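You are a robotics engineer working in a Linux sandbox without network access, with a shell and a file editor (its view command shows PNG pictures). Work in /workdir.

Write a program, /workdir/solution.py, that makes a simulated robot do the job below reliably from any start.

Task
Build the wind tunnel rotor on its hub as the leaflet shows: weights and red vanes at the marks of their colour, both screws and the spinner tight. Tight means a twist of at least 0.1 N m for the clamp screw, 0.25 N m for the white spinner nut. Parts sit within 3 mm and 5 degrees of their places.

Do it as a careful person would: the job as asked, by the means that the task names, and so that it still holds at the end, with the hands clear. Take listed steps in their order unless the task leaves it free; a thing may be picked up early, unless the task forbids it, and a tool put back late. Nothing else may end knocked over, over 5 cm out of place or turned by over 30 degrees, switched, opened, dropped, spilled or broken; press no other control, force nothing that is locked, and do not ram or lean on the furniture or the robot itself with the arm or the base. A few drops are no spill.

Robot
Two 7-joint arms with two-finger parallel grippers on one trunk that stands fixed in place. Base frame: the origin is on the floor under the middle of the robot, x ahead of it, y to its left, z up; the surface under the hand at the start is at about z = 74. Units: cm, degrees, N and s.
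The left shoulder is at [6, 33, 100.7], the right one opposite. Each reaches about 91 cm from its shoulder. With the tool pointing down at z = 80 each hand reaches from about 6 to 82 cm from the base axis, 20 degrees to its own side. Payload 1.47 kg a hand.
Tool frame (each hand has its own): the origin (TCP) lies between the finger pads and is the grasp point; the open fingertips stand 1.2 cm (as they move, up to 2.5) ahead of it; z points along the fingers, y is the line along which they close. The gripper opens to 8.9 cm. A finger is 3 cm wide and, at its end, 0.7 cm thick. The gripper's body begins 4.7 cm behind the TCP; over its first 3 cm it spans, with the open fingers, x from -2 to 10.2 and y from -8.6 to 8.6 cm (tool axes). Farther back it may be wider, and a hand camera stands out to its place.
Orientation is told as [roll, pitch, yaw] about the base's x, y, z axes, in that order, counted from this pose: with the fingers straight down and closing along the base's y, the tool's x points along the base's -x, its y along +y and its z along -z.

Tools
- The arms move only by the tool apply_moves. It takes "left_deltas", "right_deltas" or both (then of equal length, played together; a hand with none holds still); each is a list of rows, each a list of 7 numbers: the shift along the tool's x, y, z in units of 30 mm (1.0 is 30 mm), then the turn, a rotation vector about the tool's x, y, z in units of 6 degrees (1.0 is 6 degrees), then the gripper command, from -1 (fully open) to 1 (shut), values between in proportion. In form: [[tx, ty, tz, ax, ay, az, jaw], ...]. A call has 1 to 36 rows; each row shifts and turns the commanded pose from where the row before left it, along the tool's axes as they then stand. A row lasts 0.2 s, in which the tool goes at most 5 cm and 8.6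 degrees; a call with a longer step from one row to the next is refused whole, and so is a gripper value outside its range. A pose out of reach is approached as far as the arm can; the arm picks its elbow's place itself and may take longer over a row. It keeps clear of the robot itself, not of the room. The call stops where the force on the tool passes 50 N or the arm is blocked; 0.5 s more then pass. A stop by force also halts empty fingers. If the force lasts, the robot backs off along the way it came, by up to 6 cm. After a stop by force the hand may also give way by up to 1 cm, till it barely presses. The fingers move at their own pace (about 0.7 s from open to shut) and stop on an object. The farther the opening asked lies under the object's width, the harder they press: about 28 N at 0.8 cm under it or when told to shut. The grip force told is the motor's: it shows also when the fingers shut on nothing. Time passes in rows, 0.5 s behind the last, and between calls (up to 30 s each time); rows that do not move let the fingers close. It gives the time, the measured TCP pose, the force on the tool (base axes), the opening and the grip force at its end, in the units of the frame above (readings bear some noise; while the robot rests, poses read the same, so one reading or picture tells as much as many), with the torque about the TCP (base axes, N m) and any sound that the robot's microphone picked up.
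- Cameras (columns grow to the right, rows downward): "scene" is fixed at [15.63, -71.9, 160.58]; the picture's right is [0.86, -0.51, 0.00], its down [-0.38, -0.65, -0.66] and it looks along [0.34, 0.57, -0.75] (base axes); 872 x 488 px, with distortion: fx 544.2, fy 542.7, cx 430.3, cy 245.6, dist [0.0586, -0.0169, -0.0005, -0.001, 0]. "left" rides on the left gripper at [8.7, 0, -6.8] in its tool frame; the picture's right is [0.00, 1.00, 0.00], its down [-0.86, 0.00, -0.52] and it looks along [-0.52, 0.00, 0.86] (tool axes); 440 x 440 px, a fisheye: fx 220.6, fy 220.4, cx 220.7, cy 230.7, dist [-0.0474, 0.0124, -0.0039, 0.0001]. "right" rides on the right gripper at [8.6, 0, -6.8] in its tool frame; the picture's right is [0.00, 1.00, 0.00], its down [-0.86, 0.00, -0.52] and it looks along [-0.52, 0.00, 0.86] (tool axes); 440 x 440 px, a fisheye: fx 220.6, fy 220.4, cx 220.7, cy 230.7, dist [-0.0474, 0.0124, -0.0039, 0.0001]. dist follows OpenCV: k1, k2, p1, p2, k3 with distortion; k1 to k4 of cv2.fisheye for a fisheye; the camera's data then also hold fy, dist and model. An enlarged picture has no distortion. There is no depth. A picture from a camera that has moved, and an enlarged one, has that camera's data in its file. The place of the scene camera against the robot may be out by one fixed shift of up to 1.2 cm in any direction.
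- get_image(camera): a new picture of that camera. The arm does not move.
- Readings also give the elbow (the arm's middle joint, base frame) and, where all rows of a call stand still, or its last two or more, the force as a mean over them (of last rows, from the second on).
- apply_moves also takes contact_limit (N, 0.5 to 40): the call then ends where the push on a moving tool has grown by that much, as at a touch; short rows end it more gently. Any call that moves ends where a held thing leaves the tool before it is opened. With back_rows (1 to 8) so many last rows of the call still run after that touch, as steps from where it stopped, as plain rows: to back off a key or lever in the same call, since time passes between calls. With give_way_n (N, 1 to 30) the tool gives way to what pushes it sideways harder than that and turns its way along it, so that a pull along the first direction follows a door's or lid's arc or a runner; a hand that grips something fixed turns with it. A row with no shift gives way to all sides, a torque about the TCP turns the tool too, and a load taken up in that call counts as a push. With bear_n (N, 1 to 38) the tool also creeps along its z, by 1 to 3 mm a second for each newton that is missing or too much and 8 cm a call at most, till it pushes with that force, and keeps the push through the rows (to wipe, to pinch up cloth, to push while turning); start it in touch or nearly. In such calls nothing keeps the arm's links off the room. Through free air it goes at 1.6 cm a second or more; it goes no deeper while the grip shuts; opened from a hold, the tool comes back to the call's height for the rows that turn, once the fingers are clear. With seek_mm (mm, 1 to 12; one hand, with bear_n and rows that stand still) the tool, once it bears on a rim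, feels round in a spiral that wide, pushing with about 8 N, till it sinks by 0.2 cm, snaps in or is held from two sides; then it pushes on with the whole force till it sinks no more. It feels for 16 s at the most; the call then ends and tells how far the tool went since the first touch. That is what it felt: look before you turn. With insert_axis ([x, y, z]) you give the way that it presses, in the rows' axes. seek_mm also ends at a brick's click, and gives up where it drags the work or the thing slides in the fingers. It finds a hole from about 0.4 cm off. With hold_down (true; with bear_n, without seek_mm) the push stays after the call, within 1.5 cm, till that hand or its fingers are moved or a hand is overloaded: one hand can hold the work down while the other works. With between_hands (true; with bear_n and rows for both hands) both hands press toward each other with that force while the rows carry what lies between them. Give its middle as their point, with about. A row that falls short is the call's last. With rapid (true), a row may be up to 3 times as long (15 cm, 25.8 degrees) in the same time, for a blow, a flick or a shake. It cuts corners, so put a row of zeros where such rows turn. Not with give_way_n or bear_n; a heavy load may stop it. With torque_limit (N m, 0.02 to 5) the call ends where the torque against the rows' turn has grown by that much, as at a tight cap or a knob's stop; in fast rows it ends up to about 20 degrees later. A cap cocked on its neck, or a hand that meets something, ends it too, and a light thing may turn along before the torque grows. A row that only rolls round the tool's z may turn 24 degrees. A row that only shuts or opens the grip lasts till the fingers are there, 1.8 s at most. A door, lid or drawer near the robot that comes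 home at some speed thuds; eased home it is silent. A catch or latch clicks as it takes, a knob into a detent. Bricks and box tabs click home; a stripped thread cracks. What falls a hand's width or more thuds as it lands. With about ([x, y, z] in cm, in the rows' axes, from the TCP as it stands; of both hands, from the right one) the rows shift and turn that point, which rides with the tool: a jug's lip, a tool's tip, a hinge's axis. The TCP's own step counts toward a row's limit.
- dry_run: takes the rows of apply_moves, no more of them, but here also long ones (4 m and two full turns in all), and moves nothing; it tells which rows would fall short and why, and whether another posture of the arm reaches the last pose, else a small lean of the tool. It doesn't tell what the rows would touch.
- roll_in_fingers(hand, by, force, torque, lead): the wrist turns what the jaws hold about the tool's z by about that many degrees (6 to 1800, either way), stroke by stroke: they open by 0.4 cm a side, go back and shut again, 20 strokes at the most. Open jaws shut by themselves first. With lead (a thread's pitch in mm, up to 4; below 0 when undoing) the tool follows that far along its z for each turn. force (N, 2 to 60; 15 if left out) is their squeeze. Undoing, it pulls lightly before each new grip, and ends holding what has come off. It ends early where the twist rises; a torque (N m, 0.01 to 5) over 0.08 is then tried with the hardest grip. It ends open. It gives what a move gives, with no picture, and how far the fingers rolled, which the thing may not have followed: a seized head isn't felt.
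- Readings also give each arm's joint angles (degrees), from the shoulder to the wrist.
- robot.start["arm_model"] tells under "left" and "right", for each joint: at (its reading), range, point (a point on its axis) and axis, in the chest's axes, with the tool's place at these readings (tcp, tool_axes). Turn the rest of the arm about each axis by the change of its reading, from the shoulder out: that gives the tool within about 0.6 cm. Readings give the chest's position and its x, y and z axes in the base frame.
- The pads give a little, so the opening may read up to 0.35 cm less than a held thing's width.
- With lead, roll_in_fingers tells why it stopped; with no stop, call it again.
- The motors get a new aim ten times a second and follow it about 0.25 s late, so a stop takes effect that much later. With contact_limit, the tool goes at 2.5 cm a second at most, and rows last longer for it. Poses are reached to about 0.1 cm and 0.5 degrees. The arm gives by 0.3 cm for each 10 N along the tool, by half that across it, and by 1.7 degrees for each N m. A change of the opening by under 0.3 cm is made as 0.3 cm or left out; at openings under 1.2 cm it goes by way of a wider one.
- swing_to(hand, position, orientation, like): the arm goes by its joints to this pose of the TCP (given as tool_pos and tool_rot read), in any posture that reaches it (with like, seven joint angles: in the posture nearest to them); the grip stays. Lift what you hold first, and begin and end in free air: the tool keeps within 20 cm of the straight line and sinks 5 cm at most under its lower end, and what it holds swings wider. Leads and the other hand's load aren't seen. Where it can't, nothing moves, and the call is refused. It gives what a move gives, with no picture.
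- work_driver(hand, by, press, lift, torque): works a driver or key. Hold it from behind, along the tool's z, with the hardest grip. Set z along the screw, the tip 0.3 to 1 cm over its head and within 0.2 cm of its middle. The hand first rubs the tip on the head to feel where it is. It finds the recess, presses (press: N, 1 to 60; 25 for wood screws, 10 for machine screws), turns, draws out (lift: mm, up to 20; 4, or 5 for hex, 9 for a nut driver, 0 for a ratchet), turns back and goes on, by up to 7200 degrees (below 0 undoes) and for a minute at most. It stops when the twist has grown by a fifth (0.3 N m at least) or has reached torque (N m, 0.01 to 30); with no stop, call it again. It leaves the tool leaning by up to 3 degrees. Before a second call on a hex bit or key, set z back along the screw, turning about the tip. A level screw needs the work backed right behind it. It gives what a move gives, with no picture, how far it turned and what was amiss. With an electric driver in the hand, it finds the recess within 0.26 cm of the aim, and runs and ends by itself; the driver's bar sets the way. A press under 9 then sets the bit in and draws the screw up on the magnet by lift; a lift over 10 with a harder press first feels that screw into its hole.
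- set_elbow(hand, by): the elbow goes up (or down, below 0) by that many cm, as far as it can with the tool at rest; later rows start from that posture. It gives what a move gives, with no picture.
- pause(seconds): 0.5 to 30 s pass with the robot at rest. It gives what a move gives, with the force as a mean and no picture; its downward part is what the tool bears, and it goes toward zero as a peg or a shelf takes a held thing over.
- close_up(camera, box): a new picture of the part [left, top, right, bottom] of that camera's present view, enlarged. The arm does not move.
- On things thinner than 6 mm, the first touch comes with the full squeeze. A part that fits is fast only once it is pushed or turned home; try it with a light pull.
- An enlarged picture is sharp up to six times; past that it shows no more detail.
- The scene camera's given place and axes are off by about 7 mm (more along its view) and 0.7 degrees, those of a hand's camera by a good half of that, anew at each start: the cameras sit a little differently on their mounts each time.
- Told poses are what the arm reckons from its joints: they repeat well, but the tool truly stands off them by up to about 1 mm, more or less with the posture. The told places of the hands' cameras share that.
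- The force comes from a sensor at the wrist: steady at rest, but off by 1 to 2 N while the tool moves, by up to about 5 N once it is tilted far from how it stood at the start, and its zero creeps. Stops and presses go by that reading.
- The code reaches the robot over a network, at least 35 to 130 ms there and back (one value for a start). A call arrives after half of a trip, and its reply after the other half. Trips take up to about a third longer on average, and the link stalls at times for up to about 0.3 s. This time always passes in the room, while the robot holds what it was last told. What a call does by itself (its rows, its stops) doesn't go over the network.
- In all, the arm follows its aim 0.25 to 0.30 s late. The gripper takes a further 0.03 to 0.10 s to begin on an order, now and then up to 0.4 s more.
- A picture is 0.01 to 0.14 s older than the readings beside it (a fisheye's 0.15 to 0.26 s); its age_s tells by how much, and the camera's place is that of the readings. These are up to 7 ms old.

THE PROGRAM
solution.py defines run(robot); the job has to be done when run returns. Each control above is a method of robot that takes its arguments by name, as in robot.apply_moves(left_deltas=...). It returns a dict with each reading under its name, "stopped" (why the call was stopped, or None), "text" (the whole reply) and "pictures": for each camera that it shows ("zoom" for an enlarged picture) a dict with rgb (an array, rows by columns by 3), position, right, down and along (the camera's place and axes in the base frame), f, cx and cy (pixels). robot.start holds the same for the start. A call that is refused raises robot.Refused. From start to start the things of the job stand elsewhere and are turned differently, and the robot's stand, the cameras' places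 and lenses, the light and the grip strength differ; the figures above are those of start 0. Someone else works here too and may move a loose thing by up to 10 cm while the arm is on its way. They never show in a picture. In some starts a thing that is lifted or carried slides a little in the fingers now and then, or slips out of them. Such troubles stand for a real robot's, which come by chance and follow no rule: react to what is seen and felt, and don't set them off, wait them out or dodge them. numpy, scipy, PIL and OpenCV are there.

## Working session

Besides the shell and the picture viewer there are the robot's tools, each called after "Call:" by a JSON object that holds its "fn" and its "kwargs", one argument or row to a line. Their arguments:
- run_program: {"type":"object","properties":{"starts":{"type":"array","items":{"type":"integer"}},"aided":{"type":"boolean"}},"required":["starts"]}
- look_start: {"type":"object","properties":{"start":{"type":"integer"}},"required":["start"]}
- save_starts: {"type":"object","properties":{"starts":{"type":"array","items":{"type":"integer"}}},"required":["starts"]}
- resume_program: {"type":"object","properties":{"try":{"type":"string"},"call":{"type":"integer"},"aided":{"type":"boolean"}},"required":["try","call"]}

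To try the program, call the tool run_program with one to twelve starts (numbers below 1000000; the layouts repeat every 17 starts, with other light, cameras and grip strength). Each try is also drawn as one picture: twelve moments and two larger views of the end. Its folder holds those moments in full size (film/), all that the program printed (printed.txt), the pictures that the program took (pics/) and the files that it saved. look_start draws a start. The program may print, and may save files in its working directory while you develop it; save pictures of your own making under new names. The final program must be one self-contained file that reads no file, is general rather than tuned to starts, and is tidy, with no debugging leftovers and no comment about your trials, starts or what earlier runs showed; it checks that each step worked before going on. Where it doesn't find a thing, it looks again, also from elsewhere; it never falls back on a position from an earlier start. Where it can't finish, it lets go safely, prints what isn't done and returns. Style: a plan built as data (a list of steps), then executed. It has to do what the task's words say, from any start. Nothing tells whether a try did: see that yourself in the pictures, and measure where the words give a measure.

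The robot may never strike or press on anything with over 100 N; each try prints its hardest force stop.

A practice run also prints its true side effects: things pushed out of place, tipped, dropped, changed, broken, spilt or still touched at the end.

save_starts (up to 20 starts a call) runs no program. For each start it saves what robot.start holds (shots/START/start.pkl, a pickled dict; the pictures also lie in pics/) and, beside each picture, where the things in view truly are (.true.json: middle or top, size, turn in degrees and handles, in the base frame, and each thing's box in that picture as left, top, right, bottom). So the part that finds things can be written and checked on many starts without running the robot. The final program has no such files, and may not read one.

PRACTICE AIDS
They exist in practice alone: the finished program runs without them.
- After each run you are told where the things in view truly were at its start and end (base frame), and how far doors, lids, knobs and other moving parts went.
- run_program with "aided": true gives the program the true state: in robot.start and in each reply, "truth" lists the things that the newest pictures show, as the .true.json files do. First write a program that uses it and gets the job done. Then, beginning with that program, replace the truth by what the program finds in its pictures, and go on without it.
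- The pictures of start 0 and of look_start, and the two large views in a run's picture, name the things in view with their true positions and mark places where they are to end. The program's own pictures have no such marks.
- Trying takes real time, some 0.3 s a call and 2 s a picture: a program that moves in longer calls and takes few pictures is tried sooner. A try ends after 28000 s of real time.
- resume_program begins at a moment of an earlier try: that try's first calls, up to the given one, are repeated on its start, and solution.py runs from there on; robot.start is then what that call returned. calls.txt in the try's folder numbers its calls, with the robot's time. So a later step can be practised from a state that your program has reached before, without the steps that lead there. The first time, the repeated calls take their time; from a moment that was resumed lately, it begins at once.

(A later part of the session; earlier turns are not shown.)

```bash
cd /workdir && wc -l src/* exp/* && cat build.sh ed.py && cat src/10_core.py
```

```text
   210 src/10_core.py
   249 src/20_fit.py
    87 src/25_models.py
   132 src/27_world.py
    54 src/28_kinds.py
   223 src/30_arm.py
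   181 src/40_find.py
    72 src/45_grips.py
   210 src/50_cell.py
   127 src/55_routes.py
    57 exp/common.py
    39 exp/geo1.py
    50 exp/mot1.py
    59 exp/phys1.py
    82 exp/phys2.py
    67 exp/phys3.py
    44 exp/proto.txt
     6 exp/stock.py
    30 exp/surv1.py
  1979 total
#!/bin/bash
# build.sh [experiment]  -> solution.py
cd /workdir
if [ -n "$1" ]; then cat src/*.py exp/common.py exp/$1.py > solution.py; else cat src/*.py > solution.py; fi
python3 -m py_compile solution.py && echo built $(wc -l < solution.py)
def sub(f,a,b,n=1):
    import glob
    f=glob.glob('/workdir/src/%s_*'%f)[0] if isinstance(f,int) else f
    s=open(f).read(); assert a in s,(f,a); open(f,'w').write(s.replace(a,b) if n==0 else s.replace(a,b,n))
def cut(f,a,b,new):
    """replaces from a up to (not including) b"""
    import glob
    f=glob.glob('/workdir/src/%s_*'%f)[0] if isinstance(f,int) else f
    s=open(f).read(); i=s.index(a); j=s.index(b,i+1) if b else len(s); open(f,'w').write(s[:i]+new+s[j:])
import contextlib
import functools
import itertools
import math
from collections import namedtuple

import cv2
import numpy as np
from scipy import ndimage
from scipy.optimize import least_squares
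from scipy.spatial import ConvexHull
from scipy.spatial.transform import Rotation

# ---------------------------------------------------------------- geometry
# Lengths are in cm, angles in degrees. A pose is a 4 x 4 matrix.

DOWN = np.diag([-1.0, 1.0, -1.0])      # the tool's axes at orientation [0, 0, 0]
EX, EY, EZ = np.eye(3)


def unit(v):
    v = np.asarray(v, float)
    return v / max(np.linalg.norm(v), 1e-12)


def norm(v):
    return float(np.linalg.norm(v))


def wrap(angle, period=360.0):
    return (angle + period / 2) % period - period / 2


def heading(v):
    return math.degrees(math.atan2(v[1], v[0]))


def ray(angle, length=1.0):
    a = math.radians(angle)
    return np.array([math.cos(a) * length, math.sin(a) * length, 0.0])


def rotm(rotvec):
    """The matrix of a rotation vector given in degrees."""
    return cv2.Rodrigues(np.radians(np.asarray(rotvec, float)))[0]


def rotv(matrix):
    return Rotation.from_matrix(matrix[:3, :3]).as_rotvec(degrees=True)


def pose(p=(0, 0, 0), r=None):
    m = np.eye(4)
    m[:3, 3] = p
    if r is not None:
        m[:3, :3] = r
    return m


def shift(x=0.0, y=0.0, z=0.0):
    return pose((x, y, z))


def turn(x=0.0, y=0.0, z=0.0):
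    return pose(r=rotm((x, y, z)))


def inv(m):
    return pose(-m[:3, :3].T @ m[:3, 3], m[:3, :3].T)


def put(m, points):
    return np.asarray(points, float) @ m[:3, :3].T + m[:3, 3]


def moved(m, step):
    return pose(m[:3, 3] + step, m[:3, :3])


def upright(p, yaw):
    """The tool pointing straight down; its camera stands on the side yaw + 180."""
    return pose(p, rotm((0, 0, yaw)) @ DOWN)


def tilt_of(m, axis=EZ):
    return math.degrees(math.acos(np.clip(m[:3, 2] @ axis, -1, 1)))


def yaw_of(m):
    return heading(m[:3, 0])


def align(a, b):
    """The smallest rotation that takes direction a to direction b."""
    a, b = unit(a), unit(b)
    axis = np.cross(a, b)
    return rotm(unit(axis) * math.degrees(math.atan2(norm(axis), a @ b)))


def gap(a, b):
    """Distance and angle between two poses."""
    return norm(a[:3, 3] - b[:3, 3]), norm(rotv(a[:3, :3].T @ b[:3, :3]))


def between(a, b, share):
    return pose(a[:3, 3] * (1 - share) + b[:3, 3] * share, a[:3, :3] @ rotm(rotv(inv(a) @ b) * share))


class Trouble(Exception):
    """A step did not work out."""


class Lost(Trouble):
    """A thing is not where it was taken to be."""


# -------------------------------------------------------------- kinematics

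class Chain:
    """An arm's joints, for judging reach and for choosing which way to turn the wrist."""

    def __init__(self, model, chest):
        self.at = np.array(model["at"], float)
        self.limits = np.array(model["range"], float)
        self.points = put(chest, model["point"])
        self.axes = np.array([unit(chest[:3, :3] @ a) for a in model["axis"]])
        axes = Rotation.from_matrix(np.array(model["tool_axes"]).T).as_matrix()
        self.tool = chest @ pose(model["tcp"], axes)
        self.shoulder = self.points[0]
        self.sense = self.axes[0][2]

    def forward(self, q):
        """The tool's pose, and a point and the axis of each joint."""
        r, t = np.eye(3), np.zeros(3)
        points, axes = np.empty((7, 3)), np.empty((7, 3))
        for i in range(7):
            points[i], axes[i] = r @ self.points[i] + t, r @ self.axes[i]
            r = rotm(axes[i] * (q[i] - self.at[i])) @ r
            t = points[i] - r @ self.points[i]
        return pose(t, r) @ self.tool, points, axes

    def solve(self, goal, margin=6.0):
        """Joint angles for this pose with the elbow up, or None if it is out of easy reach."""
        to = goal[:3, 3] - 20 * goal[:3, 2] - self.shoulder
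        if norm(to) > 74:
            return None
        q = np.array([self.sense * heading(to), 10, 0, 95, 0, 70, 0], float)
        rest = np.array([0, 0, 1.0, 0, 0.15, 0, 0])
        for step in range(40):
            now, points, axes = self.forward(q)
            if step == 0:
                x = now[:3, :3].T @ align(goal[:3, 2], now[:3, 2]) @ goal[:3, 0]
                q[6] += heading(x) * np.sign(axes[6] @ now[:3, 2])
                continue
            error = np.r_[(goal[:3, 3] - now[:3, 3]) / 30,
                          np.radians(rotv(goal[:3, :3] @ now[:3, :3].T))]
            jac = np.vstack([np.cross(axes, now[:3, 3] - points).T / 30, axes.T])
            back = jac.T @ np.linalg.inv(jac @ jac.T + 2e-4 * np.eye(6))
            pull = (np.eye(7) - back @ jac) @ (-rest * q) * (0.5 if step < 12 else 0)
            change = np.degrees(back @ error) + pull
            q += change * min(1.0, 25 / max(np.abs(change).max(), 1e-9))
            q[3] = min(q[3], 172.0)
            if step > 12 and norm(error) < 1e-3:
                q[6] = wrap(q[6])
                inside = (q[:6] > self.limits[:6, 0] + margin) & (q[:6] < self.limits[:6, 1] - margin)
                return q if inside.all() and q[3] < 168 else None
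        return None


# ----------------------------------------------------------------- cameras

class View:
    """An enlarged picture with the place and the lens of its camera."""

    def __init__(self, picture, fix=None):
        self.rgb = picture["rgb"]
        axes = np.column_stack([picture["right"], picture["down"], picture["along"]])
        self.told = pose(picture["position"], Rotation.from_matrix(axes).as_matrix())
        self.f = np.array([picture["f"], picture.get("fy", picture["f"])], float)
        self.centre = np.array([picture["cx"], picture["cy"]], float)
        self.size = np.array(self.rgb.shape[1::-1])
        self.balance = np.ones(3, np.float32)
        self.channels = {}
        self.fingers = []
        self.correct(np.eye(4) if fix is None else fix)

    def correct(self, fix):
        self.pose = self.told @ fix
        self.eye = self.pose[:3, 3]

    def project(self, points, camera=None):
        camera = self.pose if camera is None else camera
        c = (np.asarray(points, float) - camera[:3, 3]) @ camera[:3, :3]
        return c[..., :2] / np.maximum(c[..., 2:], 0.3) * self.f + self.centre

    def rays(self, pixels):
        xy = (np.asarray(pixels, float) - self.centre) / self.f
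        c = np.concatenate([xy, np.ones_like(xy[..., :1])], -1) @ self.pose[:3, :3].T
        return c / np.linalg.norm(c, axis=-1, keepdims=True)

    def at_height(self, pixels, z):
        d = self.rays(pixels)
        return self.eye + d * (z - self.eye[2]) / np.minimum(d[..., 2:], -1e-3)

    def scale(self, point):
        """Pixels per cm at a point."""
        return self.f[0] / max((point - self.eye) @ self.pose[:3, 2], 2.0)

    def shows(self, pixels, border=0):
        return ((pixels >= border) & (pixels <= self.size - 1 - border)).all(-1)
```

```bash
cd /workdir && cat src/20_fit.py src/25_models.py
```

```text
# ------------------------------------------------------------------ shapes
# A shape is a list of convex pieces, each given by its corners.

def box(x0, x1, y0, y1, z0, z1):
    return np.array(list(itertools.product((x0, x1), (y0, y1), (z0, z1))), float)


def soft_box(x0, x1, y0, y1, z0, z1, edge):
    """A box with rounded edges."""
    ball = np.array([unit(v) for v in itertools.product((-1, 0, 1), repeat=3) if any(v)])
    core = box(x0 + edge, x1 - edge, y0 + edge, y1 - edge, z0 + edge, z1 - edge)
    outward = np.sign(core - core.mean(0))
    return np.vstack([c + edge * ball[(ball * s >= 0).all(1)] for c, s in zip(core, outward)])


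def lathe(*profile, sides=32):
    """A body of revolution about z, from (radius, z) pairs."""
    circle = np.array([ray(360 * k / sides) for k in range(sides)])
    return np.vstack([circle * r + z * EZ for r, z in profile])


def hull_of(pixels):
    return cv2.convexHull(pixels.astype(np.float32), returnPoints=False)[:, 0]


def depth_inside(polygon, pixels):
    """How far each pixel lies inside a convex polygon; below 0 outside."""
    edges = np.roll(polygon, -1, 0) - polygon
    out = np.c_[edges[:, 1], -edges[:, 0]] / np.maximum(np.linalg.norm(edges, axis=1), 1e-9)[:, None]
    return ((polygon * out).sum(1) - pixels @ out.T).min(1)


def silhouette(view, pieces, scale=1.0):
    """The mask of these pieces (in the base frame) in a view."""
    mask = np.zeros(np.round(view.size[::-1] * scale).astype(int), np.uint8)
    for piece in pieces:
        pixels = np.clip((view.project(piece) + 0.5) * scale - 0.5, -4000, 4000)
        cv2.fillConvexPoly(mask, np.round(pixels[hull_of(pixels)] * 16).astype(np.int32), 1, shift=4)
    return mask


def placed(where, shape):
    return [put(where, piece) for piece in shape]


def outline(view, shape, where, spacing):
    """Points on a shape's outline (in its own frame) and their outward normals in the picture."""
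    polygons, points, normals, owner = [], [], [], []
    for i, piece in enumerate(shape):
        pixels = view.project(put(where, piece))
        ring = hull_of(pixels)
        polygons.append(pixels[ring])
        ring = np.r_[ring, ring[0]]
        edges = np.diff(pixels[ring], axis=0)
        lengths = np.maximum(np.linalg.norm(edges, axis=1), 1e-9)
        way = np.r_[0, np.cumsum(lengths)]
        at = np.arange(spacing / 2, way[-1], max(spacing, way[-1] / 600))
        k = np.searchsorted(way, at) - 1
        share = ((at - way[k]) / lengths[k])[:, None]
        points.append(piece[ring[k]] * (1 - share) + piece[ring[k + 1]] * share)
        normals.append(np.c_[edges[k, 1], -edges[k, 0]] / lengths[k, None])
        owner.append(np.full(len(k), i))
    points, normals, owner = np.vstack(points), np.vstack(normals), np.concatenate(owner)
    beside = view.project(put(where, points)) + 1.5 * normals
    free = np.ones(len(points), bool)
    for i, polygon in enumerate(polygons):
        if len(shape) > 1 and len(polygon) > 2:
            free &= (owner == i) | (depth_inside(polygon, beside) < 0)
    return points[free], normals[free]


def sample(image, pixels):
    pixels = np.asarray(pixels, np.float32)
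    grid = pixels if pixels.ndim == 3 else pixels[None]
    values = cv2.remap(image, grid[..., 0], grid[..., 1], cv2.INTER_LINEAR,
                       borderMode=cv2.BORDER_REPLICATE)
    return values if pixels.ndim == 3 else values[0]


# ----------------------------------------------------------------- colours

def ramp(x, low, high):
    return np.clip((x - low) / (high - low), 0, 1)


def white_balance(views):
    """The gains that make the bench grey in these views of one camera."""
    colours = []
    for view in views:
        small = cv2.resize(view.rgb, (110, 110), interpolation=cv2.INTER_AREA).astype(np.float32)
        grey = small.mean(-1)
        even = cv2.morphologyEx(grey, cv2.MORPH_GRADIENT, np.ones((5, 5))) < 0.1 * grey + 1
        colours.append(np.median(small[even & (grey > 0.65 * np.percentile(grey[even], 90))], 0))
    return np.median([c[1] / c for c in colours], 0).astype(np.float32)


# How much a pixel is of each colour, from its redness r and blueness b (logarithms of
# their ratio to green) and from its lightness against the bench's.
COLOURS = {
    "red": lambda r, b, light: ramp(r, 0.2, 0.75) * ramp(b + 0.3 * r, -0.12, 0.0),
    "orange": lambda r, b, light: ramp(r, 0.3, 0.52) * ramp(b + 0.3 * r, 0.0, -0.1),
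    "green": lambda r, b, light: ramp(r, -0.1, -0.42) * ramp(b, 0.05, -0.05),
    "blue": lambda r, b, light: ramp(b - r, 0.3, 0.95),
    "yellow": lambda r, b, light: ramp(b + 1.7 * np.abs(r), -0.02, -0.2) * ramp(light, 0.1, 0.2),
    "wood": lambda r, b, light: (ramp(r - b, 0.1, 0.32) * ramp(r, 0.5, 0.38)
                                 * ramp(b + 1.7 * r, -0.2, -0.05) * ramp(b + 0.3 * r, 0.0, -0.05)),
    "steel": lambda r, b, light: ramp(b - r / 2, 0.025, 0.14) * ramp(b - r, 0.5, 0.35),
    "white": lambda r, b, light: ramp(b - r / 2, 0.02, 0.06) * ramp(b - r, 0.4, 0.3) * ramp(light, 0.45, 0.65),
    "black": lambda r, b, light: (ramp(light - 1.5 * np.clip(b, 0, 0.12), 0.65, 0.25)
                                  * ramp(r - b, 0.3, 0.05) * ramp(b - r, 0.5, 0.3)),
    "vivid": lambda r, b, light: ramp(np.abs(r - b + 0.15), 0.1, 0.9),
    "not bench": lambda r, b, light: 1 - ramp(np.hypot(r, b), 0.11, 0.06) * ramp(light, 0.42, 0.6),
}


def channel(view, name):
    """An image in which things of this colour are high.

    "any" keeps all three colours. "metal" is what glints or is darker than its surroundings.
    """
    if not view.channels:
        rgb = cv2.GaussianBlur(view.rgb.astype(np.float32), (0, 0), 0.8) * view.balance
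        r, g, b = cv2.split(np.log(rgb + 12))
        r, b, light = r - g, b - g, rgb.mean(-1)
        bench = light[(np.hypot(r, b) < 0.04) & (light > 70) & (light < 240)]
        level = np.percentile(bench, 60) if len(bench) > 3000 else 170.0
        view.channels = {"any": rgb / 200, "tints": (r, b, light / float(level))}
    if name == "metal" and name not in view.channels:
        light = view.channels["tints"][2]
        side = 2 * int(view.scale(view.at_height(view.size / 2, BENCH))) + 1
        around = cv2.morphologyEx(light, cv2.MORPH_CLOSE, np.ones((side, side)))
        view.channels[name] = np.maximum(ramp(light / (around + 0.01), 0.85, 0.6), channel(view, "white"))
    elif name not in view.channels:
        view.channels[name] = COLOURS[name](*view.channels["tints"]).astype(np.float32)
    return view.channels[name]


# ---------------------------------------------------------- fitting shapes

def edge_strength(view, colour, pixels, normals, offsets):
    """How sharply the colour falls off along each normal, at each offset."""
    profile = sample(channel(view, colour), pixels[:, None] + normals[:, None] * offsets[None, :, None])
    slope = -ndimage.gaussian_filter1d(profile, 1.6, axis=1, order=1) * 8
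    return np.linalg.norm(slope, axis=2) if slope.ndim == 3 else slope


def visible_outline(view, shape, where, fingers, hide):
    spacing = float(np.clip(0.12 * view.scale(where[:3, 3]), 3, 6))
    points, normals = outline(view, shape, where, spacing)
    pixels = view.project(put(where, points))
    keep = view.shows(pixels, 3)
    if keep.any():
        keep &= sample(fingers, pixels) == 0
        for thing in hide:
            keep &= ~thing.hides(put(where, points), view.eye)
    return points[keep], pixels[keep], normals[keep]


def best_shift(view, traces, reach):
    """The shift in the picture, within reach pixels, at which these outlines meet most edges."""
    step = max(1.0, reach / 22)
    line = np.arange(-reach, reach + step / 2, step)
    shifts = np.stack(np.meshgrid(line, line), -1).reshape(-1, 2)
    total = np.zeros(len(shifts))
    thin = max(1, sum(len(t[2]) for t in traces) // 150)
    for colour, _, pixels, normals in traces:
        image = cv2.GaussianBlur(channel(view, colour), (0, 0), step * 0.6)
        at = pixels[::thin, None] + shifts[None]
        across = normals[::thin, None] * (1 + step * 0.7)
        fall = sample(image, at - across) - sample(image, at + across)
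        fall = np.linalg.norm(fall, axis=2) if fall.ndim == 3 else fall
        total += np.tanh(np.maximum(fall, 0) / 0.2).sum(0)
    return shifts[np.argmax(total * (1 - 0.1 * (shifts ** 2).sum(1) / reach ** 2))]


def find_edges(view, colour, pixels, normals, reach):
    """The nearest clear edge along each normal, and whether there is one."""
    offsets = np.arange(-reach - 3, reach + 3.1, 0.5)
    strength = edge_strength(view, colour, pixels, normals, offsets)
    before, here, after = strength[:, 4:-6], strength[:, 5:-5], strength[:, 6:-4]
    offsets = offsets[5:-5]
    merit = np.where((here >= before) & (here >= after), np.sqrt(np.maximum(here, 0)), 0)
    k = np.argmax(merit * np.exp(-0.6 * (offsets / reach) ** 2), 1)
    i = np.arange(len(k))
    bend = np.minimum(before[i, k] - 2 * here[i, k] + after[i, k], -1e-6)
    offset = offsets[k] + 0.25 * np.clip((before[i, k] - after[i, k]) / bend, -1, 1)
    return pixels + normals * offset[:, None], merit[i, k] ** 2 > 0.055


def fit(views, features, guess, freedom, reach=0.3, search=0.0, hide=(), axes=None, arm=None):
    """Moves a model till its outlines lie on the edges in the views.

    features: (shape, colour) pairs. freedom: how far the guess may be off along and about
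    the axes (the base's unless given). hide: things that may stand in the way.
    With arm, the mount of its camera is corrected as well.
    Returns the pose and the share of the outline that was found.
    """
    axes = np.eye(3) if axes is None else axes
    spread = np.r_[freedom, (0.5, 0.5, 0.7, 0.5, 0.5, 0.5) if arm else np.zeros(6)]
    free = np.flatnonzero(spread)
    x = np.zeros(12)
    if arm:
        x[6:] = np.r_[arm.fix[:3, 3], rotv(arm.fix)]
    masks = [cv2.dilate(silhouette(v, v.fingers), np.ones((7, 7), np.uint8)) for v in views]

    def unpack(x):
        where = pose(guess[:3, 3] + axes @ x[:3], rotm(axes @ x[3:6]) @ guess[:3, :3])
        return where, pose(x[6:9], rotm(x[9:]))

    def misses(x, matches):
        where, fix = unpack(x)
        return np.concatenate([
            ((v.project(put(where, points), v.told @ fix if arm else None) - edges) * normals).sum(1) / scale
            for v, scale, points, edges, normals in matches])

    stages = ([search] if search else []) + [reach, reach * 0.7, reach * 0.45, reach * 0.3, 0.06]
    for stage, span in enumerate(stages):
        where, matches, count = unpack(x)[0], [], 0
        for view, mask in zip(views, masks):
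            scale = view.scale(where[:3, 3])
            traces = [(colour, *visible_outline(view, shape, where, mask, hide)) for shape, colour in features]
            traces = [t for t in traces if len(t[1])]
            searching = search and stage == 0 and traces
            offset = best_shift(view, traces, span * scale) if searching else None
            for colour, points, pixels, normals in traces:
                count += len(points)
                if searching:
                    matches.append((view, scale, points, pixels + offset, normals))
                else:
                    edges, ok = find_edges(view, colour, pixels, normals, max(span * scale, 2.0))
                    matches.append((view, scale, points[ok], edges[ok], normals[ok]))
        if sum(len(m[2]) for m in matches) < 6:
            return guess, 0.0
        noise = np.concatenate([np.full(len(m[2]), max(span / 4, 0.025, 0.6 / m[1])) for m in matches])
        for _ in range(3):
            miss = misses(x, matches)
            jac = np.array([(misses(x + 1e-3 * np.eye(12)[k], matches) - miss) / 1e-3 for k in free])
            weight = 0.2 / (noise ** 2 + miss ** 2)
            prior = 1 / spread[free] ** 2
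            if len(free):
                x[free] -= np.linalg.solve((jac * weight) @ jac.T + np.diag(prior),
                                           jac @ (weight * miss) + prior * x[free])
        if arm:
            arm.fix = unpack(x)[1]
            for view in views:
                view.correct(arm.fix)
    return unpack(x)[0], float((np.abs(misses(x, matches)) < 2.4 * noise).sum() / count)


# ------------------------------------------------------------------ models

BENCH = 74.0
FULL_OPENING = 8.87


def tip_of(opening):
    """How far the fingertips stand ahead of the TCP."""
    return math.sqrt(5.47 ** 2 - (opening / 2 - 0.85) ** 2) - 2.93


def finger_pieces(opening):
    """Both fingers with their links, in the tool's frame."""
    t, y = tip_of(opening), opening / 2
    one = [box(-1.55, 1.55, y, y + 0.7, t - 4.0, t),
           box(-0.8, 0.8, y, y + 1.35, t - 4.6, t - 0.9),
           np.vstack([box(-1.45, 1.45, y + 0.3, y + 1.7, t - 4.1, t - 4.1),
                      box(-1.45, 1.45, 0.75 * y + 0.3, y + 2.0, -4.7, -4.7),
                      box(-0.8, 0.8, y + 2, 5.35 + 0.74 * y, -4.7 - 0.55 * y, -3.5 - 0.7 * y)])]
    return one + [piece * (1, -1, 1) for piece in one]


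PALM = box(-2.3, 2.4, -5.1, 5.1, -8, -4.7)
HAND_BODY = [np.vstack([box(-2.3, 2.3, -5.1, 5.1, -4.7, -4.7), box(-3.8, 3.8, -4.8, 4.8, -15, -15)]),
             box(-5.8, -3.0, -2.2, 2.2, -12, -8),
             np.vstack([box(7.3, 11, -1.3, 1.3, -9.9, -6.4), box(3, 4, -0.6, 0.6, -13, -11.5)]),
             lathe((4.6, -15), (5.0, -28), sides=8)]

HUB_HEIGHT = 6.6
BOLT_CIRCLE, SOCKET_CIRCLE, SWEEP = 3.6, 6.8, 16.6
SHAFT_TOP, POST_HEIGHT = 7.9, 1.4
SHAFT = [lathe((0.77, 0), (0.77, 6.35), (0.5, 6.55)), lathe((0.5, 6.5), (0.5, SHAFT_TOP))]
POST = lathe((0.62, 0), (0.62, POST_HEIGHT), sides=12)
HUB_BODY = lathe((8.4, -2.4), (8.4, 0), sides=48)
HUB_RINGS = [ray(22.5 + 90 * k, BOLT_CIRCLE) for k in range(4)]
RED_MARKS = [box(s * 5.51, s * 8.1, u * 0.757, u * 1.542, 0, 0) for s in (1, -1) for u in (1, -1)]
HUB_MARKS = [([lathe((1.234, 0)) + p for p in HUB_RINGS], "vivid"), (RED_MARKS, "red")]


def blade_pieces():
    stations = ((1.2, 0.5, 0.45), (1.78, 0.62, 0.42), (2.47, 0.9, 0.33), (3.8, 1.91, 0.3),
                (4.84, 1.92, 0.3), (8.36, 1.64, 0.17), (9.29, 1.39, 0.13), (9.81, 0.92, 0.08))
    a = np.radians(np.arange(0, 360, 22.5))
    cuts = [put(shift(x, 0, 0.7) @ turn(x=blade_twist(x)), np.c_[0 * a, c * np.cos(a), t * np.sin(a)])
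            for x, c, t in stations]
    return [np.vstack(cuts[:2]), np.vstack(cuts[1:3]), np.vstack(cuts[2:])]


def blade_twist(x):
    return 38.3 - 2.76 * (x - 1.3)


# A vane's origin is under the middle of its root block; x runs to the tip.
BLOCK = soft_box(-1.2, 1.2, -0.9, 0.9, 0, 1.38, 0.07)
TENON = np.vstack([box(-0.9, 0.9, -0.5, 0.5, -1.66, 0), box(-0.75, 0.75, -0.35, 0.35, -1.81, 0)])
BLADE = blade_pieces()
VANE = [BLOCK, TENON, *BLADE]

# Round parts have their origin in the middle of their foot.
WEIGHT = [lathe((0.6, 0), (0.7, 0.1), (0.7, 2.7), (0.6, 2.8))]
PIN = [lathe((0.45, 0), (0.6, 0.18), (0.6, 4.22), (0.45, 4.4))]
SHANK, HEAD = 1.0, 0.55
SCREW = [lathe((0.22, 0), (0.29, 0.08), (0.29, SHANK)),
         lathe((0.5, SHANK), (0.54, SHANK + 0.05), (0.54, SHANK + HEAD - 0.15), (0.42, SHANK + HEAD))]
DISC_THICKNESS = 0.32
DISC = [lathe((7.8, 0), (7.8, DISC_THICKNESS), sides=64), lathe((1.9, DISC_THICKNESS), (1.9, 2.0), (1.8, 2.1))]
YELLOW_RING = [lathe((2.6, 0), (2.7, 0.1), (2.7, 1.7), (2.6, 1.8))]
GREEN_RING = [lathe((2.6, 0), (2.7, 0.1), (2.7, 1.2), (2.6, 1.3))]
SPINNER = [lathe((2.7, 0), (2.7, 1.6)),
           lathe((2.6, 1.6), (2.3, 3.0), (1.8, 4.1), (1.0, 5.1), (0.15, 5.6))]

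TRAY_HEIGHT = 1.5
TRAY = [soft_box(-8.4, 8.4, -4.2, 4.2, 0, TRAY_HEIGHT, 0.05)]
RACK_HEIGHT = 2.6
RACK = [soft_box(-1.7, 1.7, -16.8, 16.8, 0, RACK_HEIGHT, 0.05), box(1.7, 8.0, -16.8, 16.8, 0, 0.4)]
RACK_SLOTS = [shift(0, 4.2 * (k - 3.5), RACK_HEIGHT) for k in range(8)]
STAND_HEIGHT = 7.0
STAND = [box(-3.4, 3.4, -5.2, 5.2, 0, STAND_HEIGHT)]

# The driver's origin is the tip of its bit.
DRIVER_BODY = soft_box(-2.1, 2.1, -2.1, 2.1, 11.4, 22.4, 0.5)
BIT_TIP = lathe((0.04, 0), (0.28, 0.75), (0.28, 2.0))
DRIVER_SHAPE = [DRIVER_BODY, BIT_TIP, lathe((0.32, 2.0), (0.32, 8.6), sides=12),
                lathe((0.55, 8.6), (1.45, 9.5), (1.45, 11.4), sides=12), box(-3.15, 3.15, -0.4, 0.4, 10.0, 10.8)]
IN_STAND = shift(z=0.5)
```

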